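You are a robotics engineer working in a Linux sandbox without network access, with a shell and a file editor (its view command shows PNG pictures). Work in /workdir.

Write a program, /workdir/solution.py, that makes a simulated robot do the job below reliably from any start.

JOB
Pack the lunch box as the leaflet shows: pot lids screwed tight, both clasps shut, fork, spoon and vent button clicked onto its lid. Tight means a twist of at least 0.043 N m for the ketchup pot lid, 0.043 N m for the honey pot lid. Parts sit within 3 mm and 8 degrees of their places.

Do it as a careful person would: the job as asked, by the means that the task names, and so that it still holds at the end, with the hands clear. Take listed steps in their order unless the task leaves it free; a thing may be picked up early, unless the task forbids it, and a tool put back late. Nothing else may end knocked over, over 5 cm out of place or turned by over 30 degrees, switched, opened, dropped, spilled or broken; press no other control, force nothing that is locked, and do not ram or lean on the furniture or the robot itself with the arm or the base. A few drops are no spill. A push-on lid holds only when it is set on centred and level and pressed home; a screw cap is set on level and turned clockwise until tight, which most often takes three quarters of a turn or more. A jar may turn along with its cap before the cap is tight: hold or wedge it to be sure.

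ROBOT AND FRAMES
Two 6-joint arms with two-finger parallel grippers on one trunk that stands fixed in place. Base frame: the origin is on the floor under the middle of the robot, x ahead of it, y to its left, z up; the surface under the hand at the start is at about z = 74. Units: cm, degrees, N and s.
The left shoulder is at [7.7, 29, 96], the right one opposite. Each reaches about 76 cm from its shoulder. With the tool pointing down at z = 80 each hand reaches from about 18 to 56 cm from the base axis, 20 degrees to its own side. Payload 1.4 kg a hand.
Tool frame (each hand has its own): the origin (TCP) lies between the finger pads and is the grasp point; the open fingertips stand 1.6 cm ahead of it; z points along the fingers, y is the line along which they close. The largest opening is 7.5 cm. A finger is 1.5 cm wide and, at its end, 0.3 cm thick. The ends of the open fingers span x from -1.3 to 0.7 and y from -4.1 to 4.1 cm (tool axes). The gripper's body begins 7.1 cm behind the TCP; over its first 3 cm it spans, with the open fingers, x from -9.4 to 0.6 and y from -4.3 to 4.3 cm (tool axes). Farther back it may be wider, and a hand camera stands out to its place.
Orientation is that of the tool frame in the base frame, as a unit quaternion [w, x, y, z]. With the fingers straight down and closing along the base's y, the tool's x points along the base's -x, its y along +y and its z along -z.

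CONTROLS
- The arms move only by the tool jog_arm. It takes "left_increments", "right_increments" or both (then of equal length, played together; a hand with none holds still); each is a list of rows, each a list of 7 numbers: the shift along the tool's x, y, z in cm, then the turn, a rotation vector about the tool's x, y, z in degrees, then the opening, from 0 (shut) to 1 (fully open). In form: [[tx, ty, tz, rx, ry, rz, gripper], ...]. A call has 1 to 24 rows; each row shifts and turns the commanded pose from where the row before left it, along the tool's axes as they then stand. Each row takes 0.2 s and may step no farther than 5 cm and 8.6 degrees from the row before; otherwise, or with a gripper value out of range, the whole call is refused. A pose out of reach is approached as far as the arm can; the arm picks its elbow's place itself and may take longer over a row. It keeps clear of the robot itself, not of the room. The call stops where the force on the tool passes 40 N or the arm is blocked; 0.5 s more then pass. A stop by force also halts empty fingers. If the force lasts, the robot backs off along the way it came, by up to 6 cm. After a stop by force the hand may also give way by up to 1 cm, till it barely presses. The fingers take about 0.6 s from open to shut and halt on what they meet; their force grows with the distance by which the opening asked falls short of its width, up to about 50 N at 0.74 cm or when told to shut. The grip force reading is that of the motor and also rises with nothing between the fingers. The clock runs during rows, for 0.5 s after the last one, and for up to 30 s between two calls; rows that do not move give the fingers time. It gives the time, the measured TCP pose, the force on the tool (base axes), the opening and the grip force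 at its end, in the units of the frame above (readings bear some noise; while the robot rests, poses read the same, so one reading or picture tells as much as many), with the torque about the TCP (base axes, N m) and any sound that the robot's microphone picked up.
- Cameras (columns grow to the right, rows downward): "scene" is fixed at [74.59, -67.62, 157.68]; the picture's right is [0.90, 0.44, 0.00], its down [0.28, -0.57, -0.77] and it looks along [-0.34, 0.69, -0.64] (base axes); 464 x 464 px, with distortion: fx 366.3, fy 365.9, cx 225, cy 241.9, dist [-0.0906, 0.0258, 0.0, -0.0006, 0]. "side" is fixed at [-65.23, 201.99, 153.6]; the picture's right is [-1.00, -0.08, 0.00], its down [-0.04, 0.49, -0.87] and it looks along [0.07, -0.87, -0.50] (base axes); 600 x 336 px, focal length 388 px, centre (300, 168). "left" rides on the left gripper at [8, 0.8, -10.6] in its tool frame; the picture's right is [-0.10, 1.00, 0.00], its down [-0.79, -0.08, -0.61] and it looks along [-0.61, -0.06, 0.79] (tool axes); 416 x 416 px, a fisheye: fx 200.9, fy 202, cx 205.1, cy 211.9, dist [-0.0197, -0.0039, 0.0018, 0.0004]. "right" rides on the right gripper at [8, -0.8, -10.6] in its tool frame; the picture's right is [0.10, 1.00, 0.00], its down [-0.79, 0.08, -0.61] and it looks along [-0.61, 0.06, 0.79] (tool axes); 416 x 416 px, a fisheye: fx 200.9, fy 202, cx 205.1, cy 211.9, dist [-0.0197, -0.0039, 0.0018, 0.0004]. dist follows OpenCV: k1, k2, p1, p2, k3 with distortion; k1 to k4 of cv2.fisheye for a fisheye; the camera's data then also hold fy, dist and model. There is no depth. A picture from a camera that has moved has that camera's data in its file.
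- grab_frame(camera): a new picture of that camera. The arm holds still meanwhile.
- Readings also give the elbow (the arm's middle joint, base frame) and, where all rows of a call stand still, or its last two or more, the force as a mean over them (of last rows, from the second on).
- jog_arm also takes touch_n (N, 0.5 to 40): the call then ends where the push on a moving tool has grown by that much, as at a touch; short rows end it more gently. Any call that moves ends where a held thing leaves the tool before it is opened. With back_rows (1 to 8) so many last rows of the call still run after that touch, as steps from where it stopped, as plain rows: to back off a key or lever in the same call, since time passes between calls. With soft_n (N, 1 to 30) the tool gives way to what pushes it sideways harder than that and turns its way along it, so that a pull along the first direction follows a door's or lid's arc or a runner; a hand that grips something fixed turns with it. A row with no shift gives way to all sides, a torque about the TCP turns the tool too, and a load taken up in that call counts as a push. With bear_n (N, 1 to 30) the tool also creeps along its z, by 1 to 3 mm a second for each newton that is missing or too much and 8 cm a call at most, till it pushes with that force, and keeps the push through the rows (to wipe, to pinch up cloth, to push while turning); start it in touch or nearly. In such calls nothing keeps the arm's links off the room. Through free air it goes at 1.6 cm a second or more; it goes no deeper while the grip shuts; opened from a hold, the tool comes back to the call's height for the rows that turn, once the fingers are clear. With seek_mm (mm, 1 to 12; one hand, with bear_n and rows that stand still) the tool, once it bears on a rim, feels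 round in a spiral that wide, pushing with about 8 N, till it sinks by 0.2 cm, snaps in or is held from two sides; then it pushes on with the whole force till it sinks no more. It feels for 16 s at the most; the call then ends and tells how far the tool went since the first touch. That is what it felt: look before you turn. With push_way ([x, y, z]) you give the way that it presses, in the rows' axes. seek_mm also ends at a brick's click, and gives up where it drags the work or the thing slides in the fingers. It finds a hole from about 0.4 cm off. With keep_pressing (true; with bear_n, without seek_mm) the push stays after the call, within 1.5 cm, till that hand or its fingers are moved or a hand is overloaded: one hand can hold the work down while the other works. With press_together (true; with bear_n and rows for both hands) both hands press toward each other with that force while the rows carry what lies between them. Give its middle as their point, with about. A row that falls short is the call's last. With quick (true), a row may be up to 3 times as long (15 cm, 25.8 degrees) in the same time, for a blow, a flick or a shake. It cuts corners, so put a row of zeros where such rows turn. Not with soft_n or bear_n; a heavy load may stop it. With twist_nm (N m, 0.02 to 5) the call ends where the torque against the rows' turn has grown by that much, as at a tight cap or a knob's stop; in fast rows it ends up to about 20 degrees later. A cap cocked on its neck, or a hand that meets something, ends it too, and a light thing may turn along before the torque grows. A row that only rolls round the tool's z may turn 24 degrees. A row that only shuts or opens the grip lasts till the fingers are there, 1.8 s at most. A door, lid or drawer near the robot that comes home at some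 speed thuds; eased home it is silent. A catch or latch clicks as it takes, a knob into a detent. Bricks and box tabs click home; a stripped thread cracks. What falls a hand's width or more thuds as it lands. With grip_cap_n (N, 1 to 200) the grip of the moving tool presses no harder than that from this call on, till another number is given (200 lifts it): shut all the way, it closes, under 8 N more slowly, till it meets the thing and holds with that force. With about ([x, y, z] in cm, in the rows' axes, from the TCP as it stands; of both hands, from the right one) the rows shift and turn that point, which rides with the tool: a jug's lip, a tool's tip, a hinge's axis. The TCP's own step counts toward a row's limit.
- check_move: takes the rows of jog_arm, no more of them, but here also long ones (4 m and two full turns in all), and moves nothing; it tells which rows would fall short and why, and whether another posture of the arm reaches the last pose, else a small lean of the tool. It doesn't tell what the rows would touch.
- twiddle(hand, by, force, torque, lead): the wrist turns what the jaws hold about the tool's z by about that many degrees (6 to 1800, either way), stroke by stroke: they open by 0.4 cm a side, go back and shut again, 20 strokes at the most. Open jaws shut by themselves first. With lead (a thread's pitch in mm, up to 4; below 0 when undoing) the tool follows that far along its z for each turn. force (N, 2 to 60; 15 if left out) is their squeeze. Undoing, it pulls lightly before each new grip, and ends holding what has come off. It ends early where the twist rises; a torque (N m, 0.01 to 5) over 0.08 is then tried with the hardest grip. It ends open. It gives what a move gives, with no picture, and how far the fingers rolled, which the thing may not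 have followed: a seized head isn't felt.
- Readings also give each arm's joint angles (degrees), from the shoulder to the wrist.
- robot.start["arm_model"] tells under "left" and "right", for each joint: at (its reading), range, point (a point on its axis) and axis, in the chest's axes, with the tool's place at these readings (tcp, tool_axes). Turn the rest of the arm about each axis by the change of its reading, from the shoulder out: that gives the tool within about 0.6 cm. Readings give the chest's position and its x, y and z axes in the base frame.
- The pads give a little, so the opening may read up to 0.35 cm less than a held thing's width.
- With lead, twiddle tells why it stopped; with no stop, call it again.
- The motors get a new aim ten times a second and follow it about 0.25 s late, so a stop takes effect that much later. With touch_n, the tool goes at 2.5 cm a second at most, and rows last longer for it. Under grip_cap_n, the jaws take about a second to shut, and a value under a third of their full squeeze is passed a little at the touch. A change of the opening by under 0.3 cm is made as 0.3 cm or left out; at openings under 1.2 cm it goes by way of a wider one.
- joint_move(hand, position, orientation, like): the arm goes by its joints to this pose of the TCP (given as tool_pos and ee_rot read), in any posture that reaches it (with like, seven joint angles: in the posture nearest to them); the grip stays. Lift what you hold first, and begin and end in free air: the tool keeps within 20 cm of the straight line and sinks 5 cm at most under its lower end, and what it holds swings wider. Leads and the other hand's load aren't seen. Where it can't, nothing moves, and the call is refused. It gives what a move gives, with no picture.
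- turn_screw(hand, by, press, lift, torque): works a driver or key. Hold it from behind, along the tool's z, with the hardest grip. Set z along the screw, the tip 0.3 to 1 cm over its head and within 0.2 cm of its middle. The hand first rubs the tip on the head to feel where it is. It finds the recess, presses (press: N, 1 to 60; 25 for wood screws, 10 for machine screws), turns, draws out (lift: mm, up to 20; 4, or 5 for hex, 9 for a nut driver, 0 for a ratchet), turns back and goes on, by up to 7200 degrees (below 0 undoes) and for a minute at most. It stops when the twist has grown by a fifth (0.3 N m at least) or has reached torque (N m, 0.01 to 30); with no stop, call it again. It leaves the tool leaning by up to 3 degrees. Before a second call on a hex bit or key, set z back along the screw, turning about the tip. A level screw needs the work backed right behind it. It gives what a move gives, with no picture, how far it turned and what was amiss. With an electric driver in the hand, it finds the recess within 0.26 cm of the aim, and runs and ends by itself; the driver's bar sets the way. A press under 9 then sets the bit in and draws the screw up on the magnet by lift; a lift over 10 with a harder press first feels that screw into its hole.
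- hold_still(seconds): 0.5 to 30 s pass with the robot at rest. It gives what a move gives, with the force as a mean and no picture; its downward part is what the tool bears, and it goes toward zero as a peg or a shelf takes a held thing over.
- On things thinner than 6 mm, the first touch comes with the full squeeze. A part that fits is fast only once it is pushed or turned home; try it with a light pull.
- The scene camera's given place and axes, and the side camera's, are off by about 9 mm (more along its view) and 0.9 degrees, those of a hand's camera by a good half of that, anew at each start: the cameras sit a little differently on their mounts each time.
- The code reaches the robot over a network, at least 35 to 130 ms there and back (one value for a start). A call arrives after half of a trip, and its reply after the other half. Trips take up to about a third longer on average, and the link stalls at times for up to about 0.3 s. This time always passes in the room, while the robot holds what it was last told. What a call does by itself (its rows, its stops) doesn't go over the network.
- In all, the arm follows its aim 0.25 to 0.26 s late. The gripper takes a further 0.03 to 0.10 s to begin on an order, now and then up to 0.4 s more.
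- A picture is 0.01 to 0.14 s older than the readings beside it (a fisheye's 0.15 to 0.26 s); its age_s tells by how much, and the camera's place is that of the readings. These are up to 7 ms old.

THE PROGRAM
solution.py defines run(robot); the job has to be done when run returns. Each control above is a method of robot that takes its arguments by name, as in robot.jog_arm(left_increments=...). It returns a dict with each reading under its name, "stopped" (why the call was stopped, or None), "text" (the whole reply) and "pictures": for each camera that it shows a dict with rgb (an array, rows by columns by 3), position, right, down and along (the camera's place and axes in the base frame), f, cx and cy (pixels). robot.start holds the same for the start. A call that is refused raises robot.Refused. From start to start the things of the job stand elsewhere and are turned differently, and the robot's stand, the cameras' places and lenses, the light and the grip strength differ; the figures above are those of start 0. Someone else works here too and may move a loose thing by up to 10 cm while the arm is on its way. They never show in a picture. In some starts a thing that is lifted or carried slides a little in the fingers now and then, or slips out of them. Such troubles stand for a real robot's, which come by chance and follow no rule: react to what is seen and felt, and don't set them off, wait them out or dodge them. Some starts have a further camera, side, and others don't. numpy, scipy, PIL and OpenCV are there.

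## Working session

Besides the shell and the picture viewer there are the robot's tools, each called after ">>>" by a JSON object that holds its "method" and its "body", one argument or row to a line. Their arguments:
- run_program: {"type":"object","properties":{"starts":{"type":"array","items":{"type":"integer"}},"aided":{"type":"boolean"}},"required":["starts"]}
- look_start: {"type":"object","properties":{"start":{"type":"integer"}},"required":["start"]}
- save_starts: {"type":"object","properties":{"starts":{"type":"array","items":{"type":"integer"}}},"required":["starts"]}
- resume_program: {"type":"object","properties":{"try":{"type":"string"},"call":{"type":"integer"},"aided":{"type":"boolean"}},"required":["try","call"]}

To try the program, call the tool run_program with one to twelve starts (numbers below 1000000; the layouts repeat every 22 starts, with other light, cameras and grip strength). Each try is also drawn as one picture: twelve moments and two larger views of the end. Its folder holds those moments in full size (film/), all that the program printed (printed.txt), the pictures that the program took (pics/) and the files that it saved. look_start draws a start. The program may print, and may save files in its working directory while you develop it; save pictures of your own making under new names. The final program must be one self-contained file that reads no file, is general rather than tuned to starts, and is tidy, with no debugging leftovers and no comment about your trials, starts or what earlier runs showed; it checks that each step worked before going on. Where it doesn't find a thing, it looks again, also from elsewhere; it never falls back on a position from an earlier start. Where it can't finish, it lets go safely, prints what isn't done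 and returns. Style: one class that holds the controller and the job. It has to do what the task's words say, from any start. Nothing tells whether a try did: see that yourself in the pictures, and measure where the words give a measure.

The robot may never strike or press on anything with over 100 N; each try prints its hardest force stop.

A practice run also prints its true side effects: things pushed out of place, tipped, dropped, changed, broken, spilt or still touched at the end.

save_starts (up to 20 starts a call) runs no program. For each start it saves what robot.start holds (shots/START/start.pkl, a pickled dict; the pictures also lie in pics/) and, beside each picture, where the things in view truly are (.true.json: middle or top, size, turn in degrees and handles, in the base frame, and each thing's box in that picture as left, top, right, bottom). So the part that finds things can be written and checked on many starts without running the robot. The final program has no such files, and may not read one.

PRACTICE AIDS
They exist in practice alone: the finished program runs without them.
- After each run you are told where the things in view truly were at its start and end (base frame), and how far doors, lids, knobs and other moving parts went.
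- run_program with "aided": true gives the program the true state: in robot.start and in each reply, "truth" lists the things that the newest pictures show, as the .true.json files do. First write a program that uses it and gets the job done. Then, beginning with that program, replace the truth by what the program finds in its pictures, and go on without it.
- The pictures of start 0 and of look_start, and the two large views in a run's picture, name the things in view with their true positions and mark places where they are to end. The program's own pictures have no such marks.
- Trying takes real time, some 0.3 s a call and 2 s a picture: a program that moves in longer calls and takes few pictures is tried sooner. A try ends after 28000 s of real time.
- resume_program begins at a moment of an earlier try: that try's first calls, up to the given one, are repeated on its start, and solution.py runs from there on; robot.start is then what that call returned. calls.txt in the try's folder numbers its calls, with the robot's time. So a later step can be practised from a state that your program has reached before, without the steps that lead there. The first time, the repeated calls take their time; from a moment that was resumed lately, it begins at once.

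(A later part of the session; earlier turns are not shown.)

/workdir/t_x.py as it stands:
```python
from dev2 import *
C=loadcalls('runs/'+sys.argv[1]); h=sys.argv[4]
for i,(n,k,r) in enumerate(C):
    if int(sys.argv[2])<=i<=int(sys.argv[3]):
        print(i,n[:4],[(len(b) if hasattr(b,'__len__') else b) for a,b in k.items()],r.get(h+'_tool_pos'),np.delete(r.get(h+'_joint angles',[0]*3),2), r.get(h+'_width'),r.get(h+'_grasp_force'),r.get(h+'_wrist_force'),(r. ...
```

```bash
cd /workdir && cat src/i_plan.py src/c_parts.py
```

```text
    # ------------------------------------------------------------ planning

    def where(self, part):
        return part.T if part.packed is None else self.box.T @ part.packed

    def things(self, *but):
        """The names and poses of all known things, but for the given ones."""
        return [(part.name, self.where(part)) for part in (self.box, *self.parts)
                if not any(part is other for other in but)]

    def room(self, name, T, things):
        """For each hold of a part at T, how far the hand stays beside all that is as high as it is."""
        points = carry(T, holds(name).points)
        room, low = np.full(points.shape[:-1], 1.5), points[..., 2] < MAT + 8.2
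        points, least = points[low], room[low]
        depth = np.where(self.off_mat(points) < 0.2, MAT, TABLE) - points[:, 2]
        least[depth > -0.05] = 0.15
        least[(depth > 0.6) | (points[:, 2] < TABLE)] = -1
        for other, place in things:
            if beside(other, carry(inv(place), T[:3, 3])) < 14 + KINDS[name].size[0] / 3:
                local = carry(inv(place), points)
                for item in KINDS[other].prisms:
                    under = local[:, 2] < item.size[2] + 0.1
                    away = rounded_distance(local[under] - item.at, item.size, item.corner)
                    least[under] = np.minimum(least[under], np.abs(away) - item.wall / 2 if item.wall else away)
        room[low] = least
        return room.min(-1)

    def effort(self, name, poses, room=1.5, grips=slice(None)):
        """How awkward each hold of a part at one or many poses is for each arm; infinite if it cannot be.

        The axes of the result are those of the poses, then arm, grip and turn.
        """
        tools, costs = poses[..., None, None, :, :] @ holds(name).tools[grips], []
        clear = berth(tools)
        common = 0.25 / (np.maximum(room, 0) + 0.05) - 0.16 + holds(name).costs[grips, None] / 2 \
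            + (np.maximum(1.5 - clear, 0) / 1.2) ** 2
        common = np.where((np.asarray(room) > 0.1) & (clear > -1), common, np.inf)
        for arm in self.arms:
            low, high = (rough_joints(arm.hand, tools + np.outer((0, 0, lift, 0), (0, 0, 0, 1)), self.errors(arm))
                         for lift in (0, HOVER))
            cost = (np.maximum(62 - high[..., 2], 0) / 20) ** 2 + (np.maximum(np.abs(low[..., 5]) - 70, 0) / 40) ** 2 \
                + (low[..., 5] / 200) ** 2
            costs.append(np.where(allowed(low, 4) & allowed(high, 4), cost + common, np.inf))
        return np.stack(costs, -3)

    def seating(self, step, boxes, room):
        """The effort of putting a step's part in its place, for one or many poses of the box."""
        square = holds(step.name).square
        effort = np.full((*boxes.shape[:-2], 2, *room.shape), np.inf)
        effort[..., square, :] = step.care * self.effort(step.name, boxes @ moved(step.place, step.drop * Z),
                                                         room[square], square)
        if step.way == "screw":  # the hand needs play to turn it clockwise
            return np.max([np.roll(effort, k, -1) for k in range(4)], 0)
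        return effort

    def seat_room(self, step):
        packed = [(other.name, self.box.T @ other.place) for other in STEPS[:[id(s) for s in STEPS].index(id(step))]
                  if not (step.way == "screw" and other.name == step.on)]
        return self.room(step.name, self.box.T @ moved(step.place, step.drop * Z), [("box", self.box.T)] + packed)

    def taking(self, part):
        """The effort of each hold of a part where it lies, and the room that the hand has there."""
        room = self.room(part.name, self.where(part), self.things(part))
        effort = self.effort(part.name, self.where(part), room)
        for hold in part.refused:
            effort[hold] = np.inf
        return effort, room

    def plan(self, part, putting):
        """The easiest way for one arm to take a part and put it down, given the effort of the latter."""
        taking, room = self.taking(part)
        costs = taking.min(-1) + putting.min(-1)
        arm, grip = np.unravel_index(np.argmin(costs), costs.shape)
        take, put = np.argmin(taking[arm, grip]), np.argmin(putting[arm, grip])
        return Record(cost=costs[arm, grip], arm=self.arms[arm], side=arm, grip=grip, take=take, put=put, room=room[grip, take])

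    def spot(self, part, step, box, keep_clear=(), patience=np.inf):
        """A free place on the mat where a part can be set down and from which it can go into the box.

        The latter counts for no more than `patience`.
        """
        name, kind = part.name, KINDS[part.name]
        things = self.things(part) + list(keep_clear)
        taking = self.taking(part)[0].min(-1)
        seating = self.seating(step, box, self.seat_room(step)).min(-1)
        poses = np.array([pose(turn=turn * Z) for turn in range(0, kind.period or 1, 30)])
        places = np.array([pose((x, y, 0)) for x in np.arange(-35, 36, 1.25) for y in np.arange(-15, 16, 1.25)])
        poses = (self.mat @ places[:, None] @ poses).reshape(-1, 4, 4)
        base = footprint(name) * (0.65 if kind.size[0] > 11 else 1)
        poses = poses[self.off_mat(carry_all(poses, base)).max(-1) < -0.8 - min(kind.corner, 1.5)]
        space = np.minimum(spacing(name, poses, things), 4)
        poses, crowding = poses[space > 0.6], 3 / space[space > 0.6] ** 2
        best = Record(cost=np.inf)
        if not len(poses):
            return best

        def cost(effort, grips=slice(None)):
            there, onward = ((end[:, grips] + effort.min(-1)).min((-2, -1)) for end in (taking, seating))
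            return there + np.minimum(onward, patience)
        few = np.unique([np.argsort(end)[:, :4] for end in (taking, seating)])
        costs = crowding + np.concatenate([cost(self.effort(name, batch, grips=few), few)
                                           for batch in np.array_split(poses, len(poses) // 200 + 1)])
        for rank, k in enumerate(np.argsort(costs)[:100]):
            if costs[k] < best.cost - 0.2 and (rank < 25 or best.cost == np.inf):
                effort = self.effort(name, poses[k], self.room(name, poses[k], things))
                if cost(effort) + crowding[k] < best.cost:
                    best = Record(cost=cost(effort) + crowding[k], T=poses[k], effort=effort)
        return best

    def choose(self, step):
        """The part for a step, the place it has to go by if one hand cannot do it all, and the effort."""
        seating = self.seating(step, self.box.T, self.seat_room(step))
        part = min((part for part in self.named(step.name) if part.step is None or part.step is step),
                   key=lambda part: (part.step is None, self.plan(part, seating).cost))
        cost = self.plan(part, seating).cost
        if cost > 2 * seating.min() + 3:
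            spot = self.spot(part, step, self.box.T)
            if spot.cost + 2 < cost:
                return part, spot, spot.cost + HANDING_OVER
        return part, None, cost

    def parking(self, goal):
        """Yields each part that is in the box's way, the long ones first, with a place for it."""
        for part in sorted(self.loose(), key=lambda part: -KINDS[part.name].size[0]):
            if self.in_the_way(part, goal[None])[0]:
                step = next(step for step in STEPS if step.name == part.name)
                yield part, self.spot(part, step, goal, self.sweep(goal), 8)

    def rehearse(self, goal):
        """The effort of the whole job with the box at this place, by going through it in thought."""
        box, parts = self.box, self.parts
        self.box, self.parts = Record(**vars(box)), [Record(**vars(part)) for part in parts]
        total = 0.0
        for part, spot in self.parking(goal):
            total += min(spot.cost, HOPELESS) + PARKING
            part.T = getattr(spot, "T", part.T)
        self.box.T = goal
        for step in self.steps:
            part, _, cost = self.choose(step)
            total += min(cost, HOPELESS)
            part.step, part.packed = step, step.place
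        self.box, self.parts = box, parts
        return total

    def sweep(self, goal):
        return [("box", between(self.box.T, goal, part)) for part in np.linspace(0, 1, 6)]

    def in_the_way(self, part, goals):
        """Whether a part is in the box's way to each of the goals."""
        shares = np.linspace(0, 1, 5)[:, None, None, None]
        poses = shares * goals + (1 - shares) * self.box.T
        space = spacing("box", poses, [(part.name, part.T)])
        return (space.min(0) < np.minimum(space[0] - 0.3, 1.0)) | (space[-1] < np.minimum(space[0] - 0.3, 1.8))

    def workplace(self):
        """Where the box is best packed: in easy reach, with few parts to be moved aside or handed over."""
        square = 90 * np.sign(heading(self.box.T))
        goals = np.array([pose((x, y, MAT), (square + turn) * Z) for x in np.arange(40, 53, 1.5)
                          for y in np.arange(-12, 13, 2) for turn in (-24, -12, 0, 12, 24)])
        goals = goals[self.off_mat(carry_all(goals, footprint("box") * (0.8, 1, 1))).max(-1) < -1.2]
        for part in self.loose():
            if part.name in ("rack", "divider"):
                goals = goals[~self.in_the_way(part, goals)]
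        goals = np.concatenate([goals, [self.box.T]])
        costs = sum(PARKING * (3 if part.name == "box lid" else 1) * self.in_the_way(part, goals) for part in self.loose())
        taking = self.taking(self.box)[0].min(-1)
        costs = costs + np.r_[(taking + self.effort("box", goals[:-1]).min(-1)).min((1, 2)) / 2 + PARKING, 0]
        waiting = [part for part in self.parts if part.packed is None or part.step is self.steps[0]]
        for step in self.steps:
            part = waiting.pop([part.name for part in waiting].index(step.name))
            taking, room = self.taking(part)[0].min(-1), self.seat_room(step)
            seating = np.concatenate([self.seating(step, batch, room).min(-1) for batch in np.array_split(goals, 6)])
            handed = min(taking.min(), 20) + seating.min((1, 2)) + HANDING_OVER * (3 if part.name == "box lid" else 1)
            costs = costs + np.minimum(np.minimum((taking + seating).min((1, 2)), handed), HOPELESS)
        trials = []
        while len(trials) < 10 and costs.min() < min([np.inf] + [total - 12 for total, _ in trials]):
            goal = goals[np.argmin(costs)]
            trials.append((self.rehearse(goal), goal))
            self.note("workplace", goal[:2, 3], heading(goal), costs.min(), trials[-1][0])
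            costs[norm((goals - goal)[:, :2, 3]) + 14 * norm((goals - goal)[:, :2, 0]) < 4] = np.inf
        return min(trials, key=lambda trial: trial[0])[1]
# ---------------------------------------------------------------- the gripper

CAMERA_AT = np.array([8.0, 0.8, -10.6])
MOUNT_SPREAD = np.array([0.4, 0.4, 0.5, 0.3, 0.3, 0.3])
POSE_NOISE = np.array([0.04, 0.04, 0.04, 0.12, 0.12, 0.12])
WIDEST, TIP = 7.5, 1.6
FINGER_TIP = [(0.65, 0, TIP), (0.65, 0.27, TIP), (-0.38, 0, TIP), (-0.38, 0.15, TIP)]
FINGER_KINK = [(0.65, 0, -1.04), (0.65, 0.72, -1.04), (-1.2, 0, 0.93), (-1.2, 0.15, 0.93)]
FINGER_ROOT = [(0.65, 0.28, -5), (0.65, 2.34, -5), (-6.35, 0.28, -5), (-6.35, 0.5, -5)]
FINGER_BASE = [(x, y, z) for x in (0.9, -8) for y in (0.2, 3.1) for z in (-4.7, -7)]
HAND_BALLS = np.array([(7.9, 0, -11.9, 1.9), (-3.2, 0, -5.85, 6.3), (-6.6, 0, -7.4, 6.2), (-2, 0, -0.3, 4.2),
                       (-2.6, 0, -20.2, 4.7)])  # middles and radii
PALM = solid(slab((10.4, 9.4, 10), (-4.2, 0, -11.3)), alike="dark")


def nominal_mount(hand):
    """The hand camera's pose in the tool frame, as built."""
    s = SIDE[hand]
    return pose(CAMERA_AT * (1, s, 1), rot((90 + 5.6 * s) * Z) @ rot(-37.75 * X))


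@lru_cache(maxsize=200)
def gripper(width):
    parts = ((FINGER_TIP + FINGER_KINK, "dark"), (FINGER_KINK + FINGER_ROOT, "dark"), (FINGER_BASE, None))
    return [solid((np.array(points) + (0, width / 2 + 0.01, 0)) * (1, s, 1), colour, "dark")
            for s in (1, -1) for points, colour in parts] + [PALM]


@lru_cache(maxsize=200)
def gripper_points(width):
    """Points on the fingers' backs, the hand's body and its camera."""
    z = np.linspace(TIP, -5, 15)
    thickness, back = np.interp(z, (-5, -1.04, TIP), (2.34, 0.72, 0.27)), np.interp(z, (-5, 0.93, TIP), (-7.2, -1.2, -0.38))
    finger = np.concatenate([np.c_[x, side * thickness, z] for side, count in ((1, 5), (0, 2))
                             for x in np.linspace(back, 0.65, count)] + [np.array(FINGER_BASE) * (1, 0.8, 1)])
    finger += (0, width / 2, 0)
    body = [(x, y, -7.1) for x in np.linspace(-9.4, 0.6, 5) for y in np.linspace(-4.5, 4.5, 5)]
    camera = [(x, y, z) for x, z in ((6, -10), (8, -9.3), (10.8, -10.2)) for y in (-2.5, 0, 2.5)]
    return np.concatenate([finger, finger * (1, -1, 1), body, camera])


def pinching(point, axes):
    """The tool pose whose fingertips close on a point, the lowest of them level with it."""
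    low = (np.array(FINGER_TIP + FINGER_KINK) @ axes.T)[:, 2].min()
    middle = axes @ (-0.1, 0, 1.1)
    return pose(np.subtract(point, (*middle[:2], low)), axes)


# ---------------------------------------------------------------- the lunch box and its parts
# Each part's origin lies under its middle and its x runs lengthwise; the box's x points to the rings.

TABLE, MAT, MAT_SIZE = 74.0, 74.8, np.array([73.6, 34.1])
FLOOR, RIB_TOP = 0.4, 4.3  # the latter over the floor
HINGE, CLASP_OPEN, CLASP_SHUT = np.array([12.15, 0, 3.94]), -6.0, 90.0
LID_TOP = 1.1


def block(colour, size, corner=0.0, edge=0.0, at=(0, 0, 0), alike=None):
    return solid(slab(size, np.add(at, size[2] / 2 * Z), corner, edge), colour, alike)


def disc(colour, radius, height, edge, at=(0, 0, 0), alike=None, stretch=1.0):
    rim = [(radius - edge * (1 - np.cos(a)), edge * (1 - np.sin(a))) for a in np.radians([0, 45, 90])]
    return solid(lathe(rim + [(r, height - z) for r, z in rim], at, stretch), colour, alike)


def pot(colour, alike=None):
    return [disc(colour, 2.02, 2.75, 0.1, alike=alike), disc(colour, 1.85, 0.9, 0.1, 2.47 * Z, alike)]


def cup(colour):
    return [solid(lathe([(2.19, 0), (2.82, 2.56), (2.8, 2.6)]), colour)]


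def fork_head(start, end, half, thickness, at):
    neck = [(x, s * y, z) for x, y in ((start, 0.48), (3.2, half), (3.4, half))
            for s in (1, -1) for z in (0, thickness)]
    return [solid(np.add(neck, at), "orange")] + [
        block("orange", (end - 3.2, 0.42, thickness), at=np.add(at, (end / 2 + 1.6, k * (half - 0.21), 0)))
        for k in (-1, 0, 1)]


def clasp_frame(end, angle):
    """The frame of the clasp at one end of the box (1 or -1), raised by this angle."""
    return pose(turn=(90 - 90 * end) * Z) @ pose(HINGE, -angle * Y)


@lru_cache(maxsize=200)
def clasp(end, angle):
    return [solid(carry(clasp_frame(end, angle), slab(size, at)), "orange")
            for size, at in (((2.97, 5.92, 0.32), (1.4, 0, 0)), ((0.32, 5.92, 1.16), (2.73, 0, 0.42)))]


def prism(size, corner=0.0, at=(0, 0), wall=None):
    """An upright obstacle; with a wall's thickness it is hollow."""
    return Record(size=np.array(size), corner=corner, at=np.array([*at, 0]), wall=wall)


def kind(size, period, bodies, width, tips, squeeze, alongs=(0,), prisms=None):
    """A kind of part.  It looks the same after a turn by `period` (0 if round).  It is held over `width`
    at one of the places `alongs`, with the fingertips `tips` above its foot and a force of `squeeze` at most."""
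    corner = size[0] / 2 if period == 0 else min(size[1] / 2, 0.6)
    return Record(size=np.array(size), corner=corner, period=period, bodies=bodies, colour=bodies[0].colour, width=width,
                  tips=tips, squeeze=squeeze, alongs=alongs, prisms=prisms or [prism(size, corner)])


ROBOT_FRONT = 16.8  # of the beam that carries the arms
ROBOT_BODY = block(None, (30, 82, 6), at=(ROBOT_FRONT - 15, 0, 80.2))
BOX_SHELL = solid(np.r_[slab((23.5, 14.97, 1), 5.1 * Z, 0.87, 0.08), slab((23.19, 14.66, 2), Z, 0.87, 0.33)], "teal")
BOX_LUGS = [block(None, (0.9, 8.2, 1.0), at=(12.1 * end, 0, 3.45)) for end in (1, -1)]
BOX_WALLS = [block(None, size, at=np.multiply(at, side)) for side in (1, -1)
             for size, at in (((23.3, 0.3, 5.6), (0, 7.33, 0)), ((0.3, 14.8, 5.6), (11.6, 0, 0)))]
BOX_RIBS = [block(None, (1.15, 0.6, 4.7), at=(x, y, 0)) for x in (-3.9, 3.9) for y in (-6.9, 6.9)]
LID_BODIES = [
    block("green", (23.7, 15.2, 0.06), 1.0, at=(LID_TOP - 0.06) * Z),
    block("teal", (7.95, 1.31, 2.1), 0.3, 0.3, 0.75 * Z),
    disc("teal", 0.385, 0.72, 0.03, (-8.03, 0, LID_TOP)),
    disc("purple", 1.365, 0.02, 0.005, (3.62, -4.425, LID_TOP), stretch=1.525),
    *fork_head(1.4, 5.85, 1.1, 0.02, (0, 4.425, LID_TOP)),
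    *[block("teal", (0.76, 0.3, 0.58), 0.06, 0.06, (x, y + side, LID_TOP))
      for x in (-4.71, 0.71) for y in (-4.425, 4.425) for side in (-0.873, 0.873)]]
LID_PLATE = block("green", (23.7, 15.2, 0.6), 1.0, at=(LID_TOP - 0.6) * Z)
BUTTON_BODIES = [solid(lathe([(1.08, 1.12), (1.04, 1.25), (0.92, 1.32)]), "white"),
                 solid(lathe([(1.04, 0), (1.06, 1.2)]), "white", "shade")]
TOMATO = solid(lathe([(1.47 * np.sin(a), 1.39 * (1 - np.cos(a))) for a in np.radians(np.arange(7.5, 180, 15))]), "red")

BOX_PRISMS = [prism((23.2, 14.67, 5.6), 0.72, wall=0.3), prism((23, 14.5, FLOOR)),
              *[prism((3.4, 8.2, 4.8), at=(13.45 * end, 0)) for end in (1, -1)],
              *[prism((1.15, 0.6, 4.7), at=(x, y)) for x in (-3.9, 3.9) for y in (-6.9, 6.9)]]
LID_PRISMS = [prism((23.7, 15.2, LID_TOP), 1.0), prism((7.95, 1.31, 2.85)), prism((0.8, 0.8, 1.8), 0.4, (-8.03, 0)),
              *[prism((0.76, 2.05, 1.7), at=(x, y)) for x in (-4.71, 0.71) for y in (-4.425, 4.425)]]
CUP_PRISMS = [prism((5.2, 5.2, 2.6), 2.6, wall=0.42)]

KINDS = {
    "box": kind((29.5, 15.0, 5.6), 360, [BOX_SHELL], 0.7, 3.2, 30, (0, -7.8, 7.8), BOX_PRISMS),
    "rack": kind((10.4, 6.6, 1.7), 180, [block(None, (10.2, 6.2, 1.6))], 0, 0, 0),
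    "divider": kind((14.2, 0.4, 4.5), 180, [block("green", (14.2, 0.4, 4.5))], 0.4, 2.4, 30, (0, -2, 2)),
    "ice pack": kind((12.5, 4.2, 1.4), 180, [block("blue", (12.5, 4.15, 1.42), 0.5, 0.45)], 4.2, 0.6, 20,
                     (0, -1.5, 1.5, -3.5, 3.5)),
    "bread": kind((9.7, 3.5, 1.65), 180, [block("yellow", (9.6, 3.48, 1.65), 0.7, 0.3)], 3.5, 0.3, 1.5),
    "purple cup": kind((5.6, 5.6, 2.6), 0, cup("purple"), 5.6, 2.0, 5, prisms=CUP_PRISMS),
    "pink cup": kind((5.6, 5.6, 2.6), 0, cup("pink"), 5.6, 2.0, 5, prisms=CUP_PRISMS),
    "cheese": kind((3.4, 3.4, 2.0), 0, [disc("cream", 1.68, 2.0, 0.42, alike="yellow")], 3.35, 1.2, 1.5),
    "tomato": kind((3.0, 3.0, 2.8), 0, [TOMATO], 2.9, 1.2, 1),
    "honey pot": kind((4.1, 4.1, 3.4), 0, pot("amber", "yellow"), 4.05, 1.6, 15),
    "ketchup pot": kind((4.1, 4.1, 3.4), 0, pot("red"), 4.05, 1.6, 15),
    "honey pot lid": kind((4.3, 4.3, 1.2), 0, [disc("yellow", 2.14, 1.2, 0.08)], 4.3, 0.45, 24),
    "ketchup pot lid": kind((4.3, 4.3, 1.2), 0, [disc("red", 2.14, 1.2, 0.08)], 4.3, 0.45, 24),
    "box lid": kind((23.7, 15.2, 2.85), 360, LID_BODIES, 1.3, 1.45, 45, (0, -2, 2), LID_PRISMS),
    "vent button": kind((2.2, 2.2, 1.3), 0, BUTTON_BODIES, 2.1, 0.3, 30),
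    "spoon": kind((11.4, 2.6, 1.1), 360, [block("purple", (7.35, 1.2, 1.12), 0.25, 0.25, -2.02 * X),
                                          disc("purple", 1.31, 0.28, 0.03, (3.64, 0, 0.03), stretch=1.56)],
                  1.2, 0.25, 35, (-2.05,)),
    "fork": kind((11.4, 2.1, 1.1), 360, [block("orange", (7.35, 1.22, 1.12), 0.25, 0.25, -2.02 * X),
                                         *fork_head(1.45, 5.65, 1.04, 0.25, 0.03 * Z)], 1.2, 0.25, 35, (-2.05,))}


def squashed(name, opening):
    """A kind's bodies as they look between the fingers; those that are held gently are the ones that give."""
    part = KINDS[name]
    if part.squeeze > 10:
        return part.bodies
    share = min((opening + 0.12) / part.width, 1)
    return [solid(body.points * (1, share, 1), body.colour, body.alike) for body in part.bodies]


def thing(name, T, rating=0.0):
    """A thing on the table.  Once it has been put in the box, `packed` is its pose there and `fault` how badly
    it sits; `refused` lists the holds of it that the robot does not allow."""
    return Record(name=name, T=T, rating=rating, packed=None, fault=np.inf, puts=0, step=None, refused=[])


def step(name, at, way, turn=0, drop=0.0, care=1.0, on=None):
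    """A step of the leaflet: a part's place in the box, the way it is put there, how far over the place
    the fingers have to let go, and the part that it is centred on."""
    return Record(name=name, place=pose(at, turn * Z), way=way, drop=drop, care=care, on=on)


LID_FOOT = 5.15
STEPS = [step("divider", (-3.9, 0, FLOOR), "slot", 90, care=2),
         step("divider", (3.9, 0, FLOOR), "slot", 90, care=2),
         step("ice pack", (-7.8, 0, FLOOR), "dangle", 90, drop=0.6),
         step("bread", (-7.8, 0, FLOOR + 1.42), "lay", 90),
         step("bread", (-7.8, 0, FLOOR + 3.04), "lay", 90),
         step("purple cup", (0, -3.6, FLOOR), "lay"),
         step("pink cup", (0, 3.6, FLOOR), "lay"),
         step("cheese", (0, -3.6, FLOOR + 0.4), "dangle", drop=0.9, on="purple cup"),
         step("tomato", (0, 3.6, FLOOR + 0.4), "dangle", drop=0.3, on="pink cup"),
         step("honey pot", (7.8, -3.6, FLOOR), "seat", care=1.5),
         step("ketchup pot", (7.8, 3.6, FLOOR), "seat", care=1.5),
         step("honey pot lid", (7.8, -3.6, FLOOR + 2.5), "screw", care=2, on="honey pot"),
         step("ketchup pot lid", (7.8, 3.6, FLOOR + 2.5), "screw", care=2, on="ketchup pot"),
         step("box lid", (0, 0, LID_FOOT), "cover", care=2),
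         step("vent button", (-8.03, 0, LID_FOOT + LID_TOP), "click", care=2),
         step("spoon", (0.05, -4.425, LID_FOOT + LID_TOP), "click", care=2),
         step("fork", (0.05, 4.425, LID_FOOT + LID_TOP), "click", care=2)]
TURN_STEP, HOVER, THREAD = 15, 5.0, 0.3
DITHER = 0.09 * np.array([(0, 0, 0), (0, 0, 0), (1, 1, 0), (-1, -1, 0), (1, -1, 0), (-1, 1, 0)])
PARKING, HANDING_OVER, HOPELESS = 2.5, 3.5, 100  # what one more move, or a part left out, costs in planning


@lru_cache(maxsize=None)
def holds(name):
    """The ways to hold a kind: grips (tool poses in the part's frame) with their awkwardness, the turns
    that leave the part looking the same, and the tool pose for each grip under each turn.
    Grips that are not square to the part serve only to fetch it nearer."""
    part = KINDS[name]
    frames = [(pose((along, 0, 0), flip * Z), abs(along - part.alongs[0]) / 2)
              for along in part.alongs for flip in ((0, 180) if part.period == 360 else (0,))]
    if name == "box":
        frames = [(moved(T, side * 7.33 * Y), cost) for T, cost in frames for side in (1, -1)]
    middle = pose((part.tips + 0.3) * Z)
    slants = [(roll, skew) for skew in ((0, 30, -30) if part.period and part.size[0] < 13 else (0,))
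              for roll in ((0,) if name in ("box", "divider") else (0, 13, -13))]
    grips, costs, skews, square = zip(*[
        (T @ middle @ pose(turn=skew * Z) @ pose(turn=roll * X) @ inv(middle)
         @ pinching(part.tips * Z, tool_axes(0, pitch)),
         cost + (pitch / (20 if pitch > 0 else 12)) ** 2 + abs(roll) / 4 + abs(skew) / 4, skew, roll == skew == 0)
        for roll, skew in slants for T, cost in frames
        for pitch in range(21 if skew else 0 if roll else -21, 36, 7)])
    turns = np.array([pose(turn=angle * Z) for angle in range(0, 360, part.period or TURN_STEP)])
    tools = turns @ np.array(grips)[:, None]
    spans = part.width / np.cos(np.radians(skews)) + 1.5 * np.abs(np.tan(np.radians(skews)))
    hands = np.array([gripper_points(round(span + 0.2, 1)) for span in spans])
    return Record(grips=grips, costs=np.array(costs), skews=skews, spans=spans, square=np.array(square),
                  turns=turns, tools=tools, points=carry_all(tools, hands[:, None]).astype(np.float32))


def berth(tools):
    """How far the hand stays from the space that the robot keeps free round its beam and its shoulders."""
    ahead, across, height = np.moveaxis(carry_all(tools, HAND_BALLS[:, :3]), -1, 0)
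    beam = np.stack([ahead - 16.5, np.abs(across) - 43.3, height - 85.5], -1)
    shoulder = np.stack([np.hypot(ahead - 6, np.abs(across) - 30) - 5.5, height - 103], -1)
    return (np.minimum(norm(np.maximum(beam, 0)), norm(np.maximum(shoulder, 0))) - HAND_BALLS[:, 3]).min(-1)


def own_body(view):
    """What the robot itself hides in a view."""
    return [(body, view.tool) for body in gripper(round(view.width, 1))] + [(ROBOT_BODY, np.eye(4))]


def footprint(name):
    """Points that, each widened by the kind's corner, cover its footprint."""
    half = KINDS[name].size[:2] / 2 - KINDS[name].corner
    return np.array([(x, y, 0) for x in np.linspace(-half[0], half[0], int(half[0] + 1.9))
                     for y in np.linspace(-half[1], half[1], int(half[1] + 1.9))])


def carry_all(poses, points):
    return points @ np.swapaxes(poses[..., :3, :3], -1, -2) + poses[..., None, :3, 3]


def rounded_distance(points, size, corner):
    """How far points lie outside a rounded rectangle about the origin; below zero inside it."""
    beyond = np.abs(points[..., :2]) - np.asarray(size)[:2] / 2 + corner
    return norm(np.maximum(beyond, 0)) + np.minimum(beyond.max(-1), 0) - corner


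def beside(name, points):
    """How far points in a part's own frame lie beside its footprint."""
    if name == "mat":
        return rounded_distance(points, MAT_SIZE, 1.0)
    return rounded_distance(points, KINDS[name].size, KINDS[name].corner)


@lru_cache(maxsize=None)
def sole(name):
    """Points of the face that a kind stands on."""
    grid = np.mgrid[-12:12.1:0.25, -8:8.1:0.25, :1].reshape(3, -1).T
    inside = -beside(name, grid) - {"purple cup": 0.6, "pink cup": 0.6, "tomato": 1.2}.get(name, 0.1)
    return grid[(inside >= 0) & (inside < 0.3) | (inside >= 0) & (grid % 1 == 0).all(1)]


def candidates(name, votes, angles):
    """Yields the poses at which a map shows a footprint with nothing around it, the best first."""
    half = int(norm((MAT_SIZE if name == "mat" else KINDS[name].size)[:2]) / 2 / MAP_CELL) + 7
    grid = (np.indices((2 * half + 1,) * 2).transpose(1, 2, 0) - half) * MAP_CELL
    best, headings = np.zeros(MAP_SHAPE, np.float32), np.zeros(MAP_SHAPE)
    for angle in angles:
        away = beside(name, grid @ rot(angle * Z)[:2, :2])
        inside, band = (away < 0) & (away > -2), (away > 0.2) & (away < 1.4)
        score = cv2.filter2D(votes, -1, np.float32(inside / inside.sum() - band / band.sum()))
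        headings[score > best], best = angle, np.maximum(best, score)
    while best.max() > 0.12:
        cell = np.unravel_index(np.argmax(best), MAP_SHAPE)
        yield pose((*cell_places(cell), MAT), headings[cell] * Z)
        cv2.circle(best, tuple(map(int, cell[::-1])), 10, 0, -1)


def overlaps(part, name, T):
    """Whether a thing of this kind at T would lie where the part does."""
    return min(beside(part.name, (inv(part.T) @ T)[:3, 3]), beside(name, (inv(T) @ part.T)[:3, 3])) < 0.5


def spacing(name, poses, things):
    """How far a kind's footprint stays from all the things, at one or many poses."""
    points = carry_all(poses, footprint(name))
    return np.min([beside(other, carry(inv(T), points)).min(-1) for other, T in things], 0) - KINDS[name].corner
```

```bash
cd /workdir && cat ex/rec.py ex/all.py ll.py t_tk.py t_bm.py | head -190; python t_bm.py 053 | head -40
```

```text
import pickle,os,time,traceback
np.set_printoptions(precision=2,suppress=True,linewidth=200)
class Rec:
    """records calls for offline use"""
    def __init__(s,robot): s._r=robot; s.start=robot.start; s.Refused=robot.Refused; s.n=0; s.f=open('calls.pkl','wb'); s.truth=robot.start.get('truth'); pickle.dump(('start',{},robot.start),s.f)
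    def __getattr__(s,name):
        def call(**k):
            t=time.time(); r=getattr(s._r,name)(**k); s.n+=1; r['wall']=(t,time.time()-t)
            if r.get('truth'): s.truth=r['truth']
            snd=[l for l in r.get('text','').split('\n') if 'sound' in l.lower() or 'click' in l.lower() or 'thud' in l.lower() or 'out of reach' in l]
            if snd or r.get('stopped'): open('log.txt','a').write('#%d !! %s %s\n'%(s.n,snd,(r.get('stopped') or '')[:110]))
            pickle.dump((name,k,{a:b for a,b in r.items() if a!='pictures'}),s.f); s.f.flush(); return r
        return call
QUIET=[False]
def _fmt(a):
    if isinstance(a,np.ndarray): return '['+' '.join('%.2f'%x if abs(x)<10 else '%.1f'%x for x in a.ravel()).replace(' 0.',' .').replace('-0.','-.')+']'
    return '%.2f'%a if isinstance(a,(float,np.floating)) else str(a)
def note(self,*a,view=None,part=None):
    line='#%d '%self.robot.n+' '.join(map(_fmt,a))
    open('log.txt','a').write(line+'\n')
    if not QUIET[0]: print(line)
    if view is not None:
        pic=dict(view.picture); pic['rgb']=cv2.imencode('.png',pic['rgb'])[1]
        with open('views.pkl','ab') as f: pickle.dump(dict(n=self.robot.n,line=line,pic=pic,T=view.T,tool=view.tool,width=view.width,gains=view.arm.gains,part=part,things=self.things() if self.mat is not None else None,held=view.held),f)
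LunchPacker.note=note
def save(p,tag=''):
    pickle.dump({k:v for k,v in vars(p).items() if k not in('robot','found','reply')},open('state_%d.pkl'%p.robot.n,'wb')); open('log.txt','a').write('#%d SAVED %s\n'%(p.robot.n,tag))
    if not QUIET[0]: print('#%d saved'%p.robot.n,tag)
def load(p,run,n):
    vars(p).update(pickle.load(open('/workdir/runs/%s/state_%d.pkl'%(run,n),'rb'))); p.robot.n=n; [vars(p).pop(k,0) for k in ('screw','click')]
    vars(p.box).setdefault('refused',[])
    p.steps=STEPS[len(STEPS)-len(p.steps):]
    for k in p.parts:
        vars(k).setdefault('refused',[]); vars(k).setdefault('fault',0 if k.packed is not None else np.inf); vars(k).setdefault('puts',0)
        if getattr(k,'step',None): k.step=next(s for s in STEPS if s.name==k.step.name and np.allclose(s.place,k.step.place,atol=.8))
def true_local(p,name):
    """pose of a thing in the box frame, by the truth"""
    name={'purple cup':'purple','pink cup':'pink','box lid':'box lid'}.get(name,name); tr=p.robot.truth or []; b=[t for t in tr if t['name']=='lunch box']
    if not b: return 'no truth'
    B=pose(np.subtract(b[0]['centre'],(0,0,2.8)),b[0]['yaw']*Z)
    return [np.r_[carry(inv(B),t['centre'])[:2],t['foot_top_z'][0]-B[2,3],wrapped(t['yaw']-b[0]['yaw']),t['tilt']] for t in tr if name in t['name'] and ('lid' in name or 'lid' not in t['name']) and norm(carry(inv(B),t['centre'])[:2])<13]
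def where(e): return ' < '.join('%s:%d'%(x.name,x.lineno) for x in traceback.extract_tb(e.__traceback__)[::-1][:5])
def guarded(f):
    def run(robot):
        robot=Rec(robot); p=LunchPacker(robot); t=time.time()
        try: f(p)
        except Exception as e:
            tb=traceback.extract_tb(e.__traceback__); open('log.txt','a').write('#%d EXC %r %s\n'%(robot.n,e,' < '.join('%s:%d'%(x.name,x.lineno) for x in tb[::-1][:6]))); print('EXC',repr(e)[:100])
        import resource; open('log.txt','a').write('wall %.0f cpu %.0f mem %d\n'%(time.time()-t,time.process_time(),resource.getrusage(0).ru_maxrss/1e3))
    return run
@guarded
def run(p):
    QUIET[0]=True; p.run()
"""ll.py RUN_START a b [regex]: log lines between calls"""
import sys,re
d=sys.argv[1]; d='%03d_start%s'%(int(d.split('_')[0]),d.split('_')[1]); a,b=int(sys.argv[2]),int(sys.argv[3])
for l in open(f'/workdir/runs/{d}/log.txt'):
    m=re.match(r'#(\d+)',l)
    if m and a<=int(m[1])<=b and (re.search(sys.argv[4],l) if len(sys.argv)>4 else 'again' not in l): print(re.sub(r'np.float32\((\d+\.\d\d)\d*\)',r'\1',l.rstrip())[:170])
"""t_tk.py RUN name a b: true track in the box frame"""
from dev2 import *
C=loadcalls('runs/'+sys.argv[1])
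for i,(n,k,r) in enumerate(C):
    tr=r.get('truth') or []
    b=[t for t in tr if t['name']=='lunch box']
    if b and int(sys.argv[3])<=i<=int(sys.argv[4]):
        B=pose(np.subtract(b[0]['centre'],(0,0,2.8)),b[0]['yaw']*Z)
        print(i,n[:4],b[0]['centre'][:2],b[0]['yaw'],[(t['centre'],np.round(carry(inv(B),t['centre']),2).tolist(),t['yaw'],t['tilt']) for t in tr if sys.argv[2] in t['name']])
"""t_bm.py RUNNO: true moves of the box between pictures"""
from dev2 import *
import glob,re
for d in sorted(glob.glob('runs/%03d_*'%int(sys.argv[1]))):
    C=loadcalls(d); last=None; o=[]
    marks=[(int(m[1]),m[2]) for m in (re.match(r'#(\d+) PLAN (\S+)',l) for l in open(d+'/log.txt')) if m]
    for i,(n,k,r) in enumerate(C):
        b=[t for t in r.get('truth') or [] if t['name']=='lunch box']
        if not b: continue
        now=np.r_[b[0]['centre'][:2],b[0]['yaw']]
        if last is not None and (norm(now[:2]-last[:2])>.05 or now[2]!=last[2]) and norm(now[:2]-last[:2])<2:
            o.append('#%d %s %.1f,%.1f,%d'%(i,([m[1] for m in marks if m[0]<i] or [''])[-1][:5],*(now-last)))
        last=now
    print(d[5:],' | '.join(o))
053_start24 #127 box 0.0,0.0,-1 | #626 ketch -0.1,0.0,-1 | #676 box 0.1,0.0,1 | #677 box 1.1,-0.6,5 | #678 box 0.2,0.0,1 | #679 box 1.8,-0.7,8 | #680 box 0.3,-0.1,1
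053_start31 #853 ketch -0.1,0.0,0 | #858 ketch -0.1,0.0,1 | #906 box 0.0,0.0,-1
053_start32 #252 ice 0.0,0.1,0 | #848 ketch 0.1,-0.1,-1 | #853 ketch 0.0,-0.1,0 | #858 ketch 0.0,-0.1,0 | #863 ketch 0.1,-0.1,-1 | #868 ketch 0.0,-0.1,0
053_start33 #640 honey 0.0,0.0,1 | #657 honey 0.0,0.0,-1 | #738 honey -0.1,0.0,0 | #869 honey -0.2,0.0,-1 | #877 honey -0.8,0.6,-4 | #902 honey -0.1,-0.1,0 | #904 honey -0.1,-0.1,-1 | #905 honey 0.0,-0.1,0 | #909 honey 0.5,-0.8,-5 | #919 honey 0.1,-0.2,-1 | #921 honey -0.3,0.0,-2 | #1032 ketch -0.1,0.0,0
053_start34 #158 divid 0.1,0.0,0 | #235 ice -0.1,0.0,0 | #607 honey 0.1,0.0,0 | #773 honey 0.0,0.1,0
053_start35 #943 spoon 0.0,0.1,0
053_start36 
053_start37 #180 box 0.1,-0.1,0 | #213 divid -0.1,0.0,0 | #601 honey 0.0,0.0,-1 | #774 spoon 0.0,0.0,1
```

```bash
cd /workdir && python ll.py 53_24 640 765 | cut -c1-190 | grep -v jog | head -70
```

```text
#641 down [0.28 .03 .17 -.08 -.12 .31]
#642 picked [0.18 .04 .26 -.09 .20 .24] 1.36 36.50
#645 measure box lid [0.05 -.00 -.11 -.12 -.06 .15] 0.95 0.28
#651 locate box lid [0.06 -.01 .03 -.08 .24 .04] 0.22 0.98 0.26
#651 PLAN box lid left 8.25 35.00 1.50
#653 locate box lid [0.22 -.08 -.05 -.18 -.16 -.10] 0.36 0.89 0.24
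#657 down [-.13 -.01 .05 .25 .38 .02]
#658 picked [-.13 .01 .04 .31 .37 .05] 1.36 36.40
#661 slid? [0.24 .01 -.12 .19 -.08 -.40] 0.67 0.67
#661 measure box lid [0.24 .01 -.12 .19 -.08 -.40] 0.71 0.43
#686 slid? [-.29 .02 -.01 -.76 -4.33 1.56] 0.74 0.73
#686 measure box lid [-.29 .02 -.01 -.76 -4.33 1.56] 0.77 0.40
#696 aligned [-.10 -.02 .60 2.46 -1.44 .24]
#700 sunk [-.11 .02 .31 2.04 -1.47 .28]
#712 slid? [0.07 -.05 .01 .94 1.10 -1.35] 0.73 0.73
#712 measure box lid [0.07 -.05 .01 .95 1.09 -1.35] 0.76 0.41
#717 aligned [0.14 .22 1.74 -.58 .31 .03]
#721 sunk [0.36 .25 .32 -1.41 .11 -.22]
#738 slid? [0.00 .01 -.00 -.13 -.03 -.00] 0.72 0.72
#738 measure box lid [0.00 .01 .00 -.13 -.03 -.00] 0.76 0.42
#748 aligned [-.01 .06 .83 .38 -.59 .08]
#752 sunk [0.07 .13 .27 .01 -.35 .09]
#753 press [-.24 .34 -.72 1.37 .84 -.01] [-2.86 1.62 20.0]
#754 put [0.07 .12 .35 -.13 -.22 .12] 42.33 1.50
#759 nobox (0.02, 3.23)
#759 nobox (0.10, 14.60)
#759 inspect box lid [0.22 .00 .37 .20 -.51 -.06] 0.49 0.39 (0.15, 18.66)
#759 inspect box lid [0.22 .00 .37 .20 -.51 -.06] 0.49 0.39 (0.62, 73.27)
#759 END box lid 1.94 [0.21 -.00 .37 .20 -.51 -.06] [-1.97 -3.10 5.60 -15.0 .00]
#759 workplace [49.9 -13.6] -74.74 15.83 17.88
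#759 GOAL [49.9 -13.6] -74.74
#759 SAVED box
#759 PLAN box lid right 0.93 0.00 1.50
#762 inspect box lid [-.82 .00 .02 -.17 .01 2.72] 0.07 0.65 (0.73, 46.58)
#762 TROUBLE the box lid is not in its place confirm:1693 < locate:1660 < approach:1766 < pick:1775 < fetch:1884
```

```bash
cd /workdir && python t_x.py 053_start24 658 690 left | cut -c1-200; python t_tk.py 053_start24 "box lid" 660 686 | cut -c1-170
```

```text
658 jog_ [45, 5] [42.19, 15.32, 77.83] [ 25.   25.9 128.5  -6.9 102.6  22.2] 1.36 36.4 [-1.2, 0.8, 0.3] 
659 jog_ [4] [41.56, 15.65, 81.15] [ 24.9  19.6 126.5   3.  102.4  22.1] 1.36 35.9 [-0.2, 0.4, -4.1] 
660 jog_ [22] [35.32, -9.16, 85.43] [ 48.2  37.   87.4  29.3  66.8 -34.5] 1.36 36.2 [-3.8, 5.0, -1.4] 
661 grab [4] None [0 0] None None None 
662 jog_ [13] [46.76, -9.35, 85.22] [ 39.1  59.6  46.9  50.   62.9 -43.8] 1.36 35.6 [-1.7, 0.7, -2.3] 
663 jog_ [2] [46.48, -9.56, 84.05] [ 39.4  59.7  49.6  47.3  62.8 -43.8] 1.36 35.8 [4.9, -3.3, -1.2] 
664 jog_ [2] [46.69, -9.68, 84.07] [ 39.3  59.7  49.5  46.7  62.8 -43.8] 1.36 35.9 [-9.8, 9.1, -1.5] 
665 jog_ [2] [46.65, -9.71, 84.1] [ 39.3  59.7  49.5  46.7  62.6 -43.8] 1.36 36.4 [-5.9, 5.4, -1.4] 
666 jog_ [2] [46.66, -9.71, 84.1] [ 39.3  59.7  49.5  46.7  62.6 -43.8] 1.36 35.9 [-6.3, 4.5, -1.8] 
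667 jog_ [2] [46.72, -9.83, 84.14] [ 39.3  59.7  49.5  46.4  62.3 -43.8] 1.36 36.1 [1.5, -0.4, -0.7] 
668 jog_ [2] [46.53, -9.64, 84.05] [ 39.3  59.7  49.5  47.1  62.3 -43.9] 1.36 36.5 [-5.9, 3.6, -2.2] 
669 jog_ [2] [46.68, -9.67, 84.11] [ 39.2  59.9  49.1  47.1  62.3 -43.9] 1.36 35.5 [-6.4, 4.9, -0.5] 
670 jog_ [2] [46.69, -9.67, 84.12] [ 39.2  60.   49.1  47.1  62.3 -43.9] 1.36 36.2 [-4.4, 3.8, -1.5] 
671 jog_ [2] [46.88, -9.82, 84.21] [ 39.2  60.2  48.5  47.   62.3 -43.9] 1.36 35.8 [5.7, -5.2, 0.1] 
672 jog_ [2] [46.57, -9.6, 83.88] [ 39.2  60.2  48.9  47.5  62.3 -43.9] 1.36 36.0 [-3.6, 3.0, -1.7] 
673 jog_ [2] [46.62, -9.59, 84.0] [ 39.2  60.2  48.7  47.6  62.3 -43.9] 1.36 35.9 [-7.0, 4.0, -1.8] 
674 jog_ [2] [46.65, -9.59, 84.16] [ 39.1  60.2  48.4  47.8  62.3 -43.9] 1.36 36.0 [2.5, -3.0, -2.1] 
675 jog_ [2] [46.57, -9.58, 84.1] [ 39.2  60.   48.8  47.7  62.3 -43.9] 1.36 36.2 [6.3, -4.4, -1.5] 
676 jog_ [5] [43.87, -11.88, 85.22] [ 40.7  59.8  48.4  45.7  61.2 -14.2] 1.36 36.9 [-6.5, 3.4, 0.3] 
677 jog_ [3] [44.61, -11.75, 85.02] [41.7 59.3 48.8 44.5 68.1 -9.5] 1.4 37.1 [-7.8, 2.2, 0.2] 
678 jog_ [2] [44.75, -11.66, 84.87] [42.4 59.3 48.7 44.7 71.2 -9.8] 1.36 36.8 [-9.9, 2.5, -0.4] 
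679 jog_ [2] [46.05, -10.12, 84.63] [42.3 59.2 48.3 45.9 78.  -9.7] 1.36 36.6 [3.4, -6.8, 1.2] 
680 jog_ [2] [46.28, -9.87, 84.57] [42.  59.2 48.3 46.  78.3 -9.6] 1.36 36.4 [-8.3, 3.8, -1.2] 
681 jog_ [2] [46.26, -9.92, 84.56] [41.9 59.2 48.5 45.7 77.7 -9.5] 1.36 36.7 [1.6, -3.6, 1.1] 
682 jog_ [2] [46.28, -9.91, 84.59] [41.5 59.2 48.6 45.6 76.6 -9.3] 1.36 37.0 [3.8, -5.6, 2.4] 
683 jog_ [2] [46.27, -9.9, 84.61] [41.3 59.2 48.6 45.6 75.9 -9.3] 1.36 36.8 [-2.0, -2.3, 0.2] 
684 jog_ [2] [46.23, -9.97, 84.67] [41.3 59.2 48.6 45.5 75.5 -9.1] 1.36 36.4 [-2.8, 0.4, -0.7] 
685 jog_ [2] [46.23, -9.97, 84.72] [41.  59.2 48.6 45.5 74.7 -8.9] 1.36 36.2 [-6.0, 3.4, -2.7] 
686 grab [4] None [0 0] None None None 
687 jog_ [5] [47.2, -9.44, 84.53] [ 40.6  59.2  48.7  46.6  70.4 -36.7] 1.36 36.0 [-10.0, 6.2, -1.3] 
688 jog_ [2] [46.88, -9.55, 84.55] [ 40.5  59.2  48.7  47.6  67.9 -42.1] 1.36 36.6 [-3.5, 1.9, -0.8] 
689 jog_ [2] [46.79, -9.53, 84.55] [ 40.3  59.2  48.7  47.9  67.  -43. ] 1.36 36.1 [-6.3, 4.4, -1.4] 
690 jog_ [2] [46.8, -9.67, 84.56] [ 40.3  59.3  48.8  47.5  66.5 -43. ] 1.36 36.7 [-0.3, 0.5, -1.4] 
660 jog_ [46.9, -12.2] -91.0 [([35.7, -11.5, 83.3], [-0.5, -11.21, 8.5], -89.0, 2)]
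661 grab [46.9, -12.2] -91.0 [([35.7, -11.5, 83.3], [-0.5, -11.21, 8.5], -89.0, 2)]
662 jog_ [46.9, -12.2] -91.0 [([46.9, -12.0, 83.1], [-0.2, -0.0, 8.3], -90.0, 1)]
663 jog_ [46.9, -12.2] -91.0 [([46.8, -12.0, 81.9], [-0.2, -0.1, 7.1], -90.0, 1)]
664 jog_ [46.9, -12.2] -91.0 [([47.0, -12.1, 82.0], [-0.1, 0.1, 7.2], -90.0, 1)]
665 jog_ [46.9, -12.2] -91.0 [([46.9, -12.2, 82.0], [0.0, -0.0, 7.2], -90.0, 1)]
666 jog_ [46.9, -12.2] -91.0 [([46.9, -12.2, 82.0], [0.0, -0.0, 7.2], -90.0, 1)]
667 jog_ [46.9, -12.2] -91.0 [([46.9, -12.3, 82.1], [0.1, 0.0, 7.3], -90.0, 0)]
668 jog_ [46.9, -12.2] -91.0 [([46.7, -12.1, 82.0], [-0.1, -0.2, 7.2], -90.0, 1)]
669 jog_ [46.9, -12.2] -91.0 [([46.9, -12.3, 82.1], [0.1, 0.0, 7.3], -90.0, 1)]
670 jog_ [46.9, -12.2] -91.0 [([46.9, -12.3, 82.1], [0.1, 0.0, 7.3], -90.0, 1)]
671 jog_ [46.9, -12.2] -91.0 [([47.0, -12.4, 82.1], [0.2, 0.1, 7.3], -90.0, 0)]
672 jog_ [46.9, -12.2] -91.0 [([46.7, -12.1, 81.8], [-0.1, -0.2, 7.0], -90.0, 1)]
673 jog_ [46.9, -12.2] -91.0 [([46.8, -12.2, 81.9], [0.0, -0.1, 7.1], -90.0, 1)]
674 jog_ [46.9, -12.2] -91.0 [([46.8, -12.2, 82.0], [0.0, -0.1, 7.2], -90.0, 1)]
675 jog_ [46.9, -12.2] -91.0 [([46.7, -12.1, 81.9], [-0.1, -0.2, 7.1], -90.0, 1)]
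676 jog_ [47.0, -12.2] -90.0 [([44.3, -14.7, 83.2], [2.5, -2.7, 8.4], -69.0, 15)]
677 jog_ [48.1, -12.8] -85.0 [([45.4, -14.4, 83.0], [1.36, -2.83, 8.2], -64.0, 11)]
678 jog_ [48.3, -12.8] -84.0 [([45.6, -14.3, 82.8], [1.21, -2.84, 8.0], -63.0, 9)]
679 jog_ [50.1, -13.5] -76.0 [([47.2, -12.5, 82.5], [-1.67, -2.57, 7.7], -59.0, 5)]
680 jog_ [50.4, -13.6] -75.0 [([47.5, -12.2, 82.5], [-2.1, -2.44, 7.7], -59.0, 5)]
681 jog_ [50.4, -13.6] -75.0 [([47.5, -12.2, 82.4], [-2.1, -2.44, 7.6], -58.0, 5)]
682 jog_ [50.4, -13.6] -75.0 [([47.5, -12.2, 82.5], [-2.1, -2.44, 7.7], -58.0, 5)]
683 jog_ [50.4, -13.6] -75.0 [([47.5, -12.2, 82.5], [-2.1, -2.44, 7.7], -58.0, 6)]
684 jog_ [50.4, -13.6] -75.0 [([47.5, -12.2, 82.5], [-2.1, -2.44, 7.7], -58.0, 6)]
685 jog_ [50.4, -13.6] -75.0 [([47.5, -12.2, 82.6], [-2.1, -2.44, 7.8], -58.0, 7)]
686 grab [50.4, -13.6] -75.0 [([47.5, -12.2, 82.6], [-2.1, -2.44, 7.8], -58.0, 7)]
```

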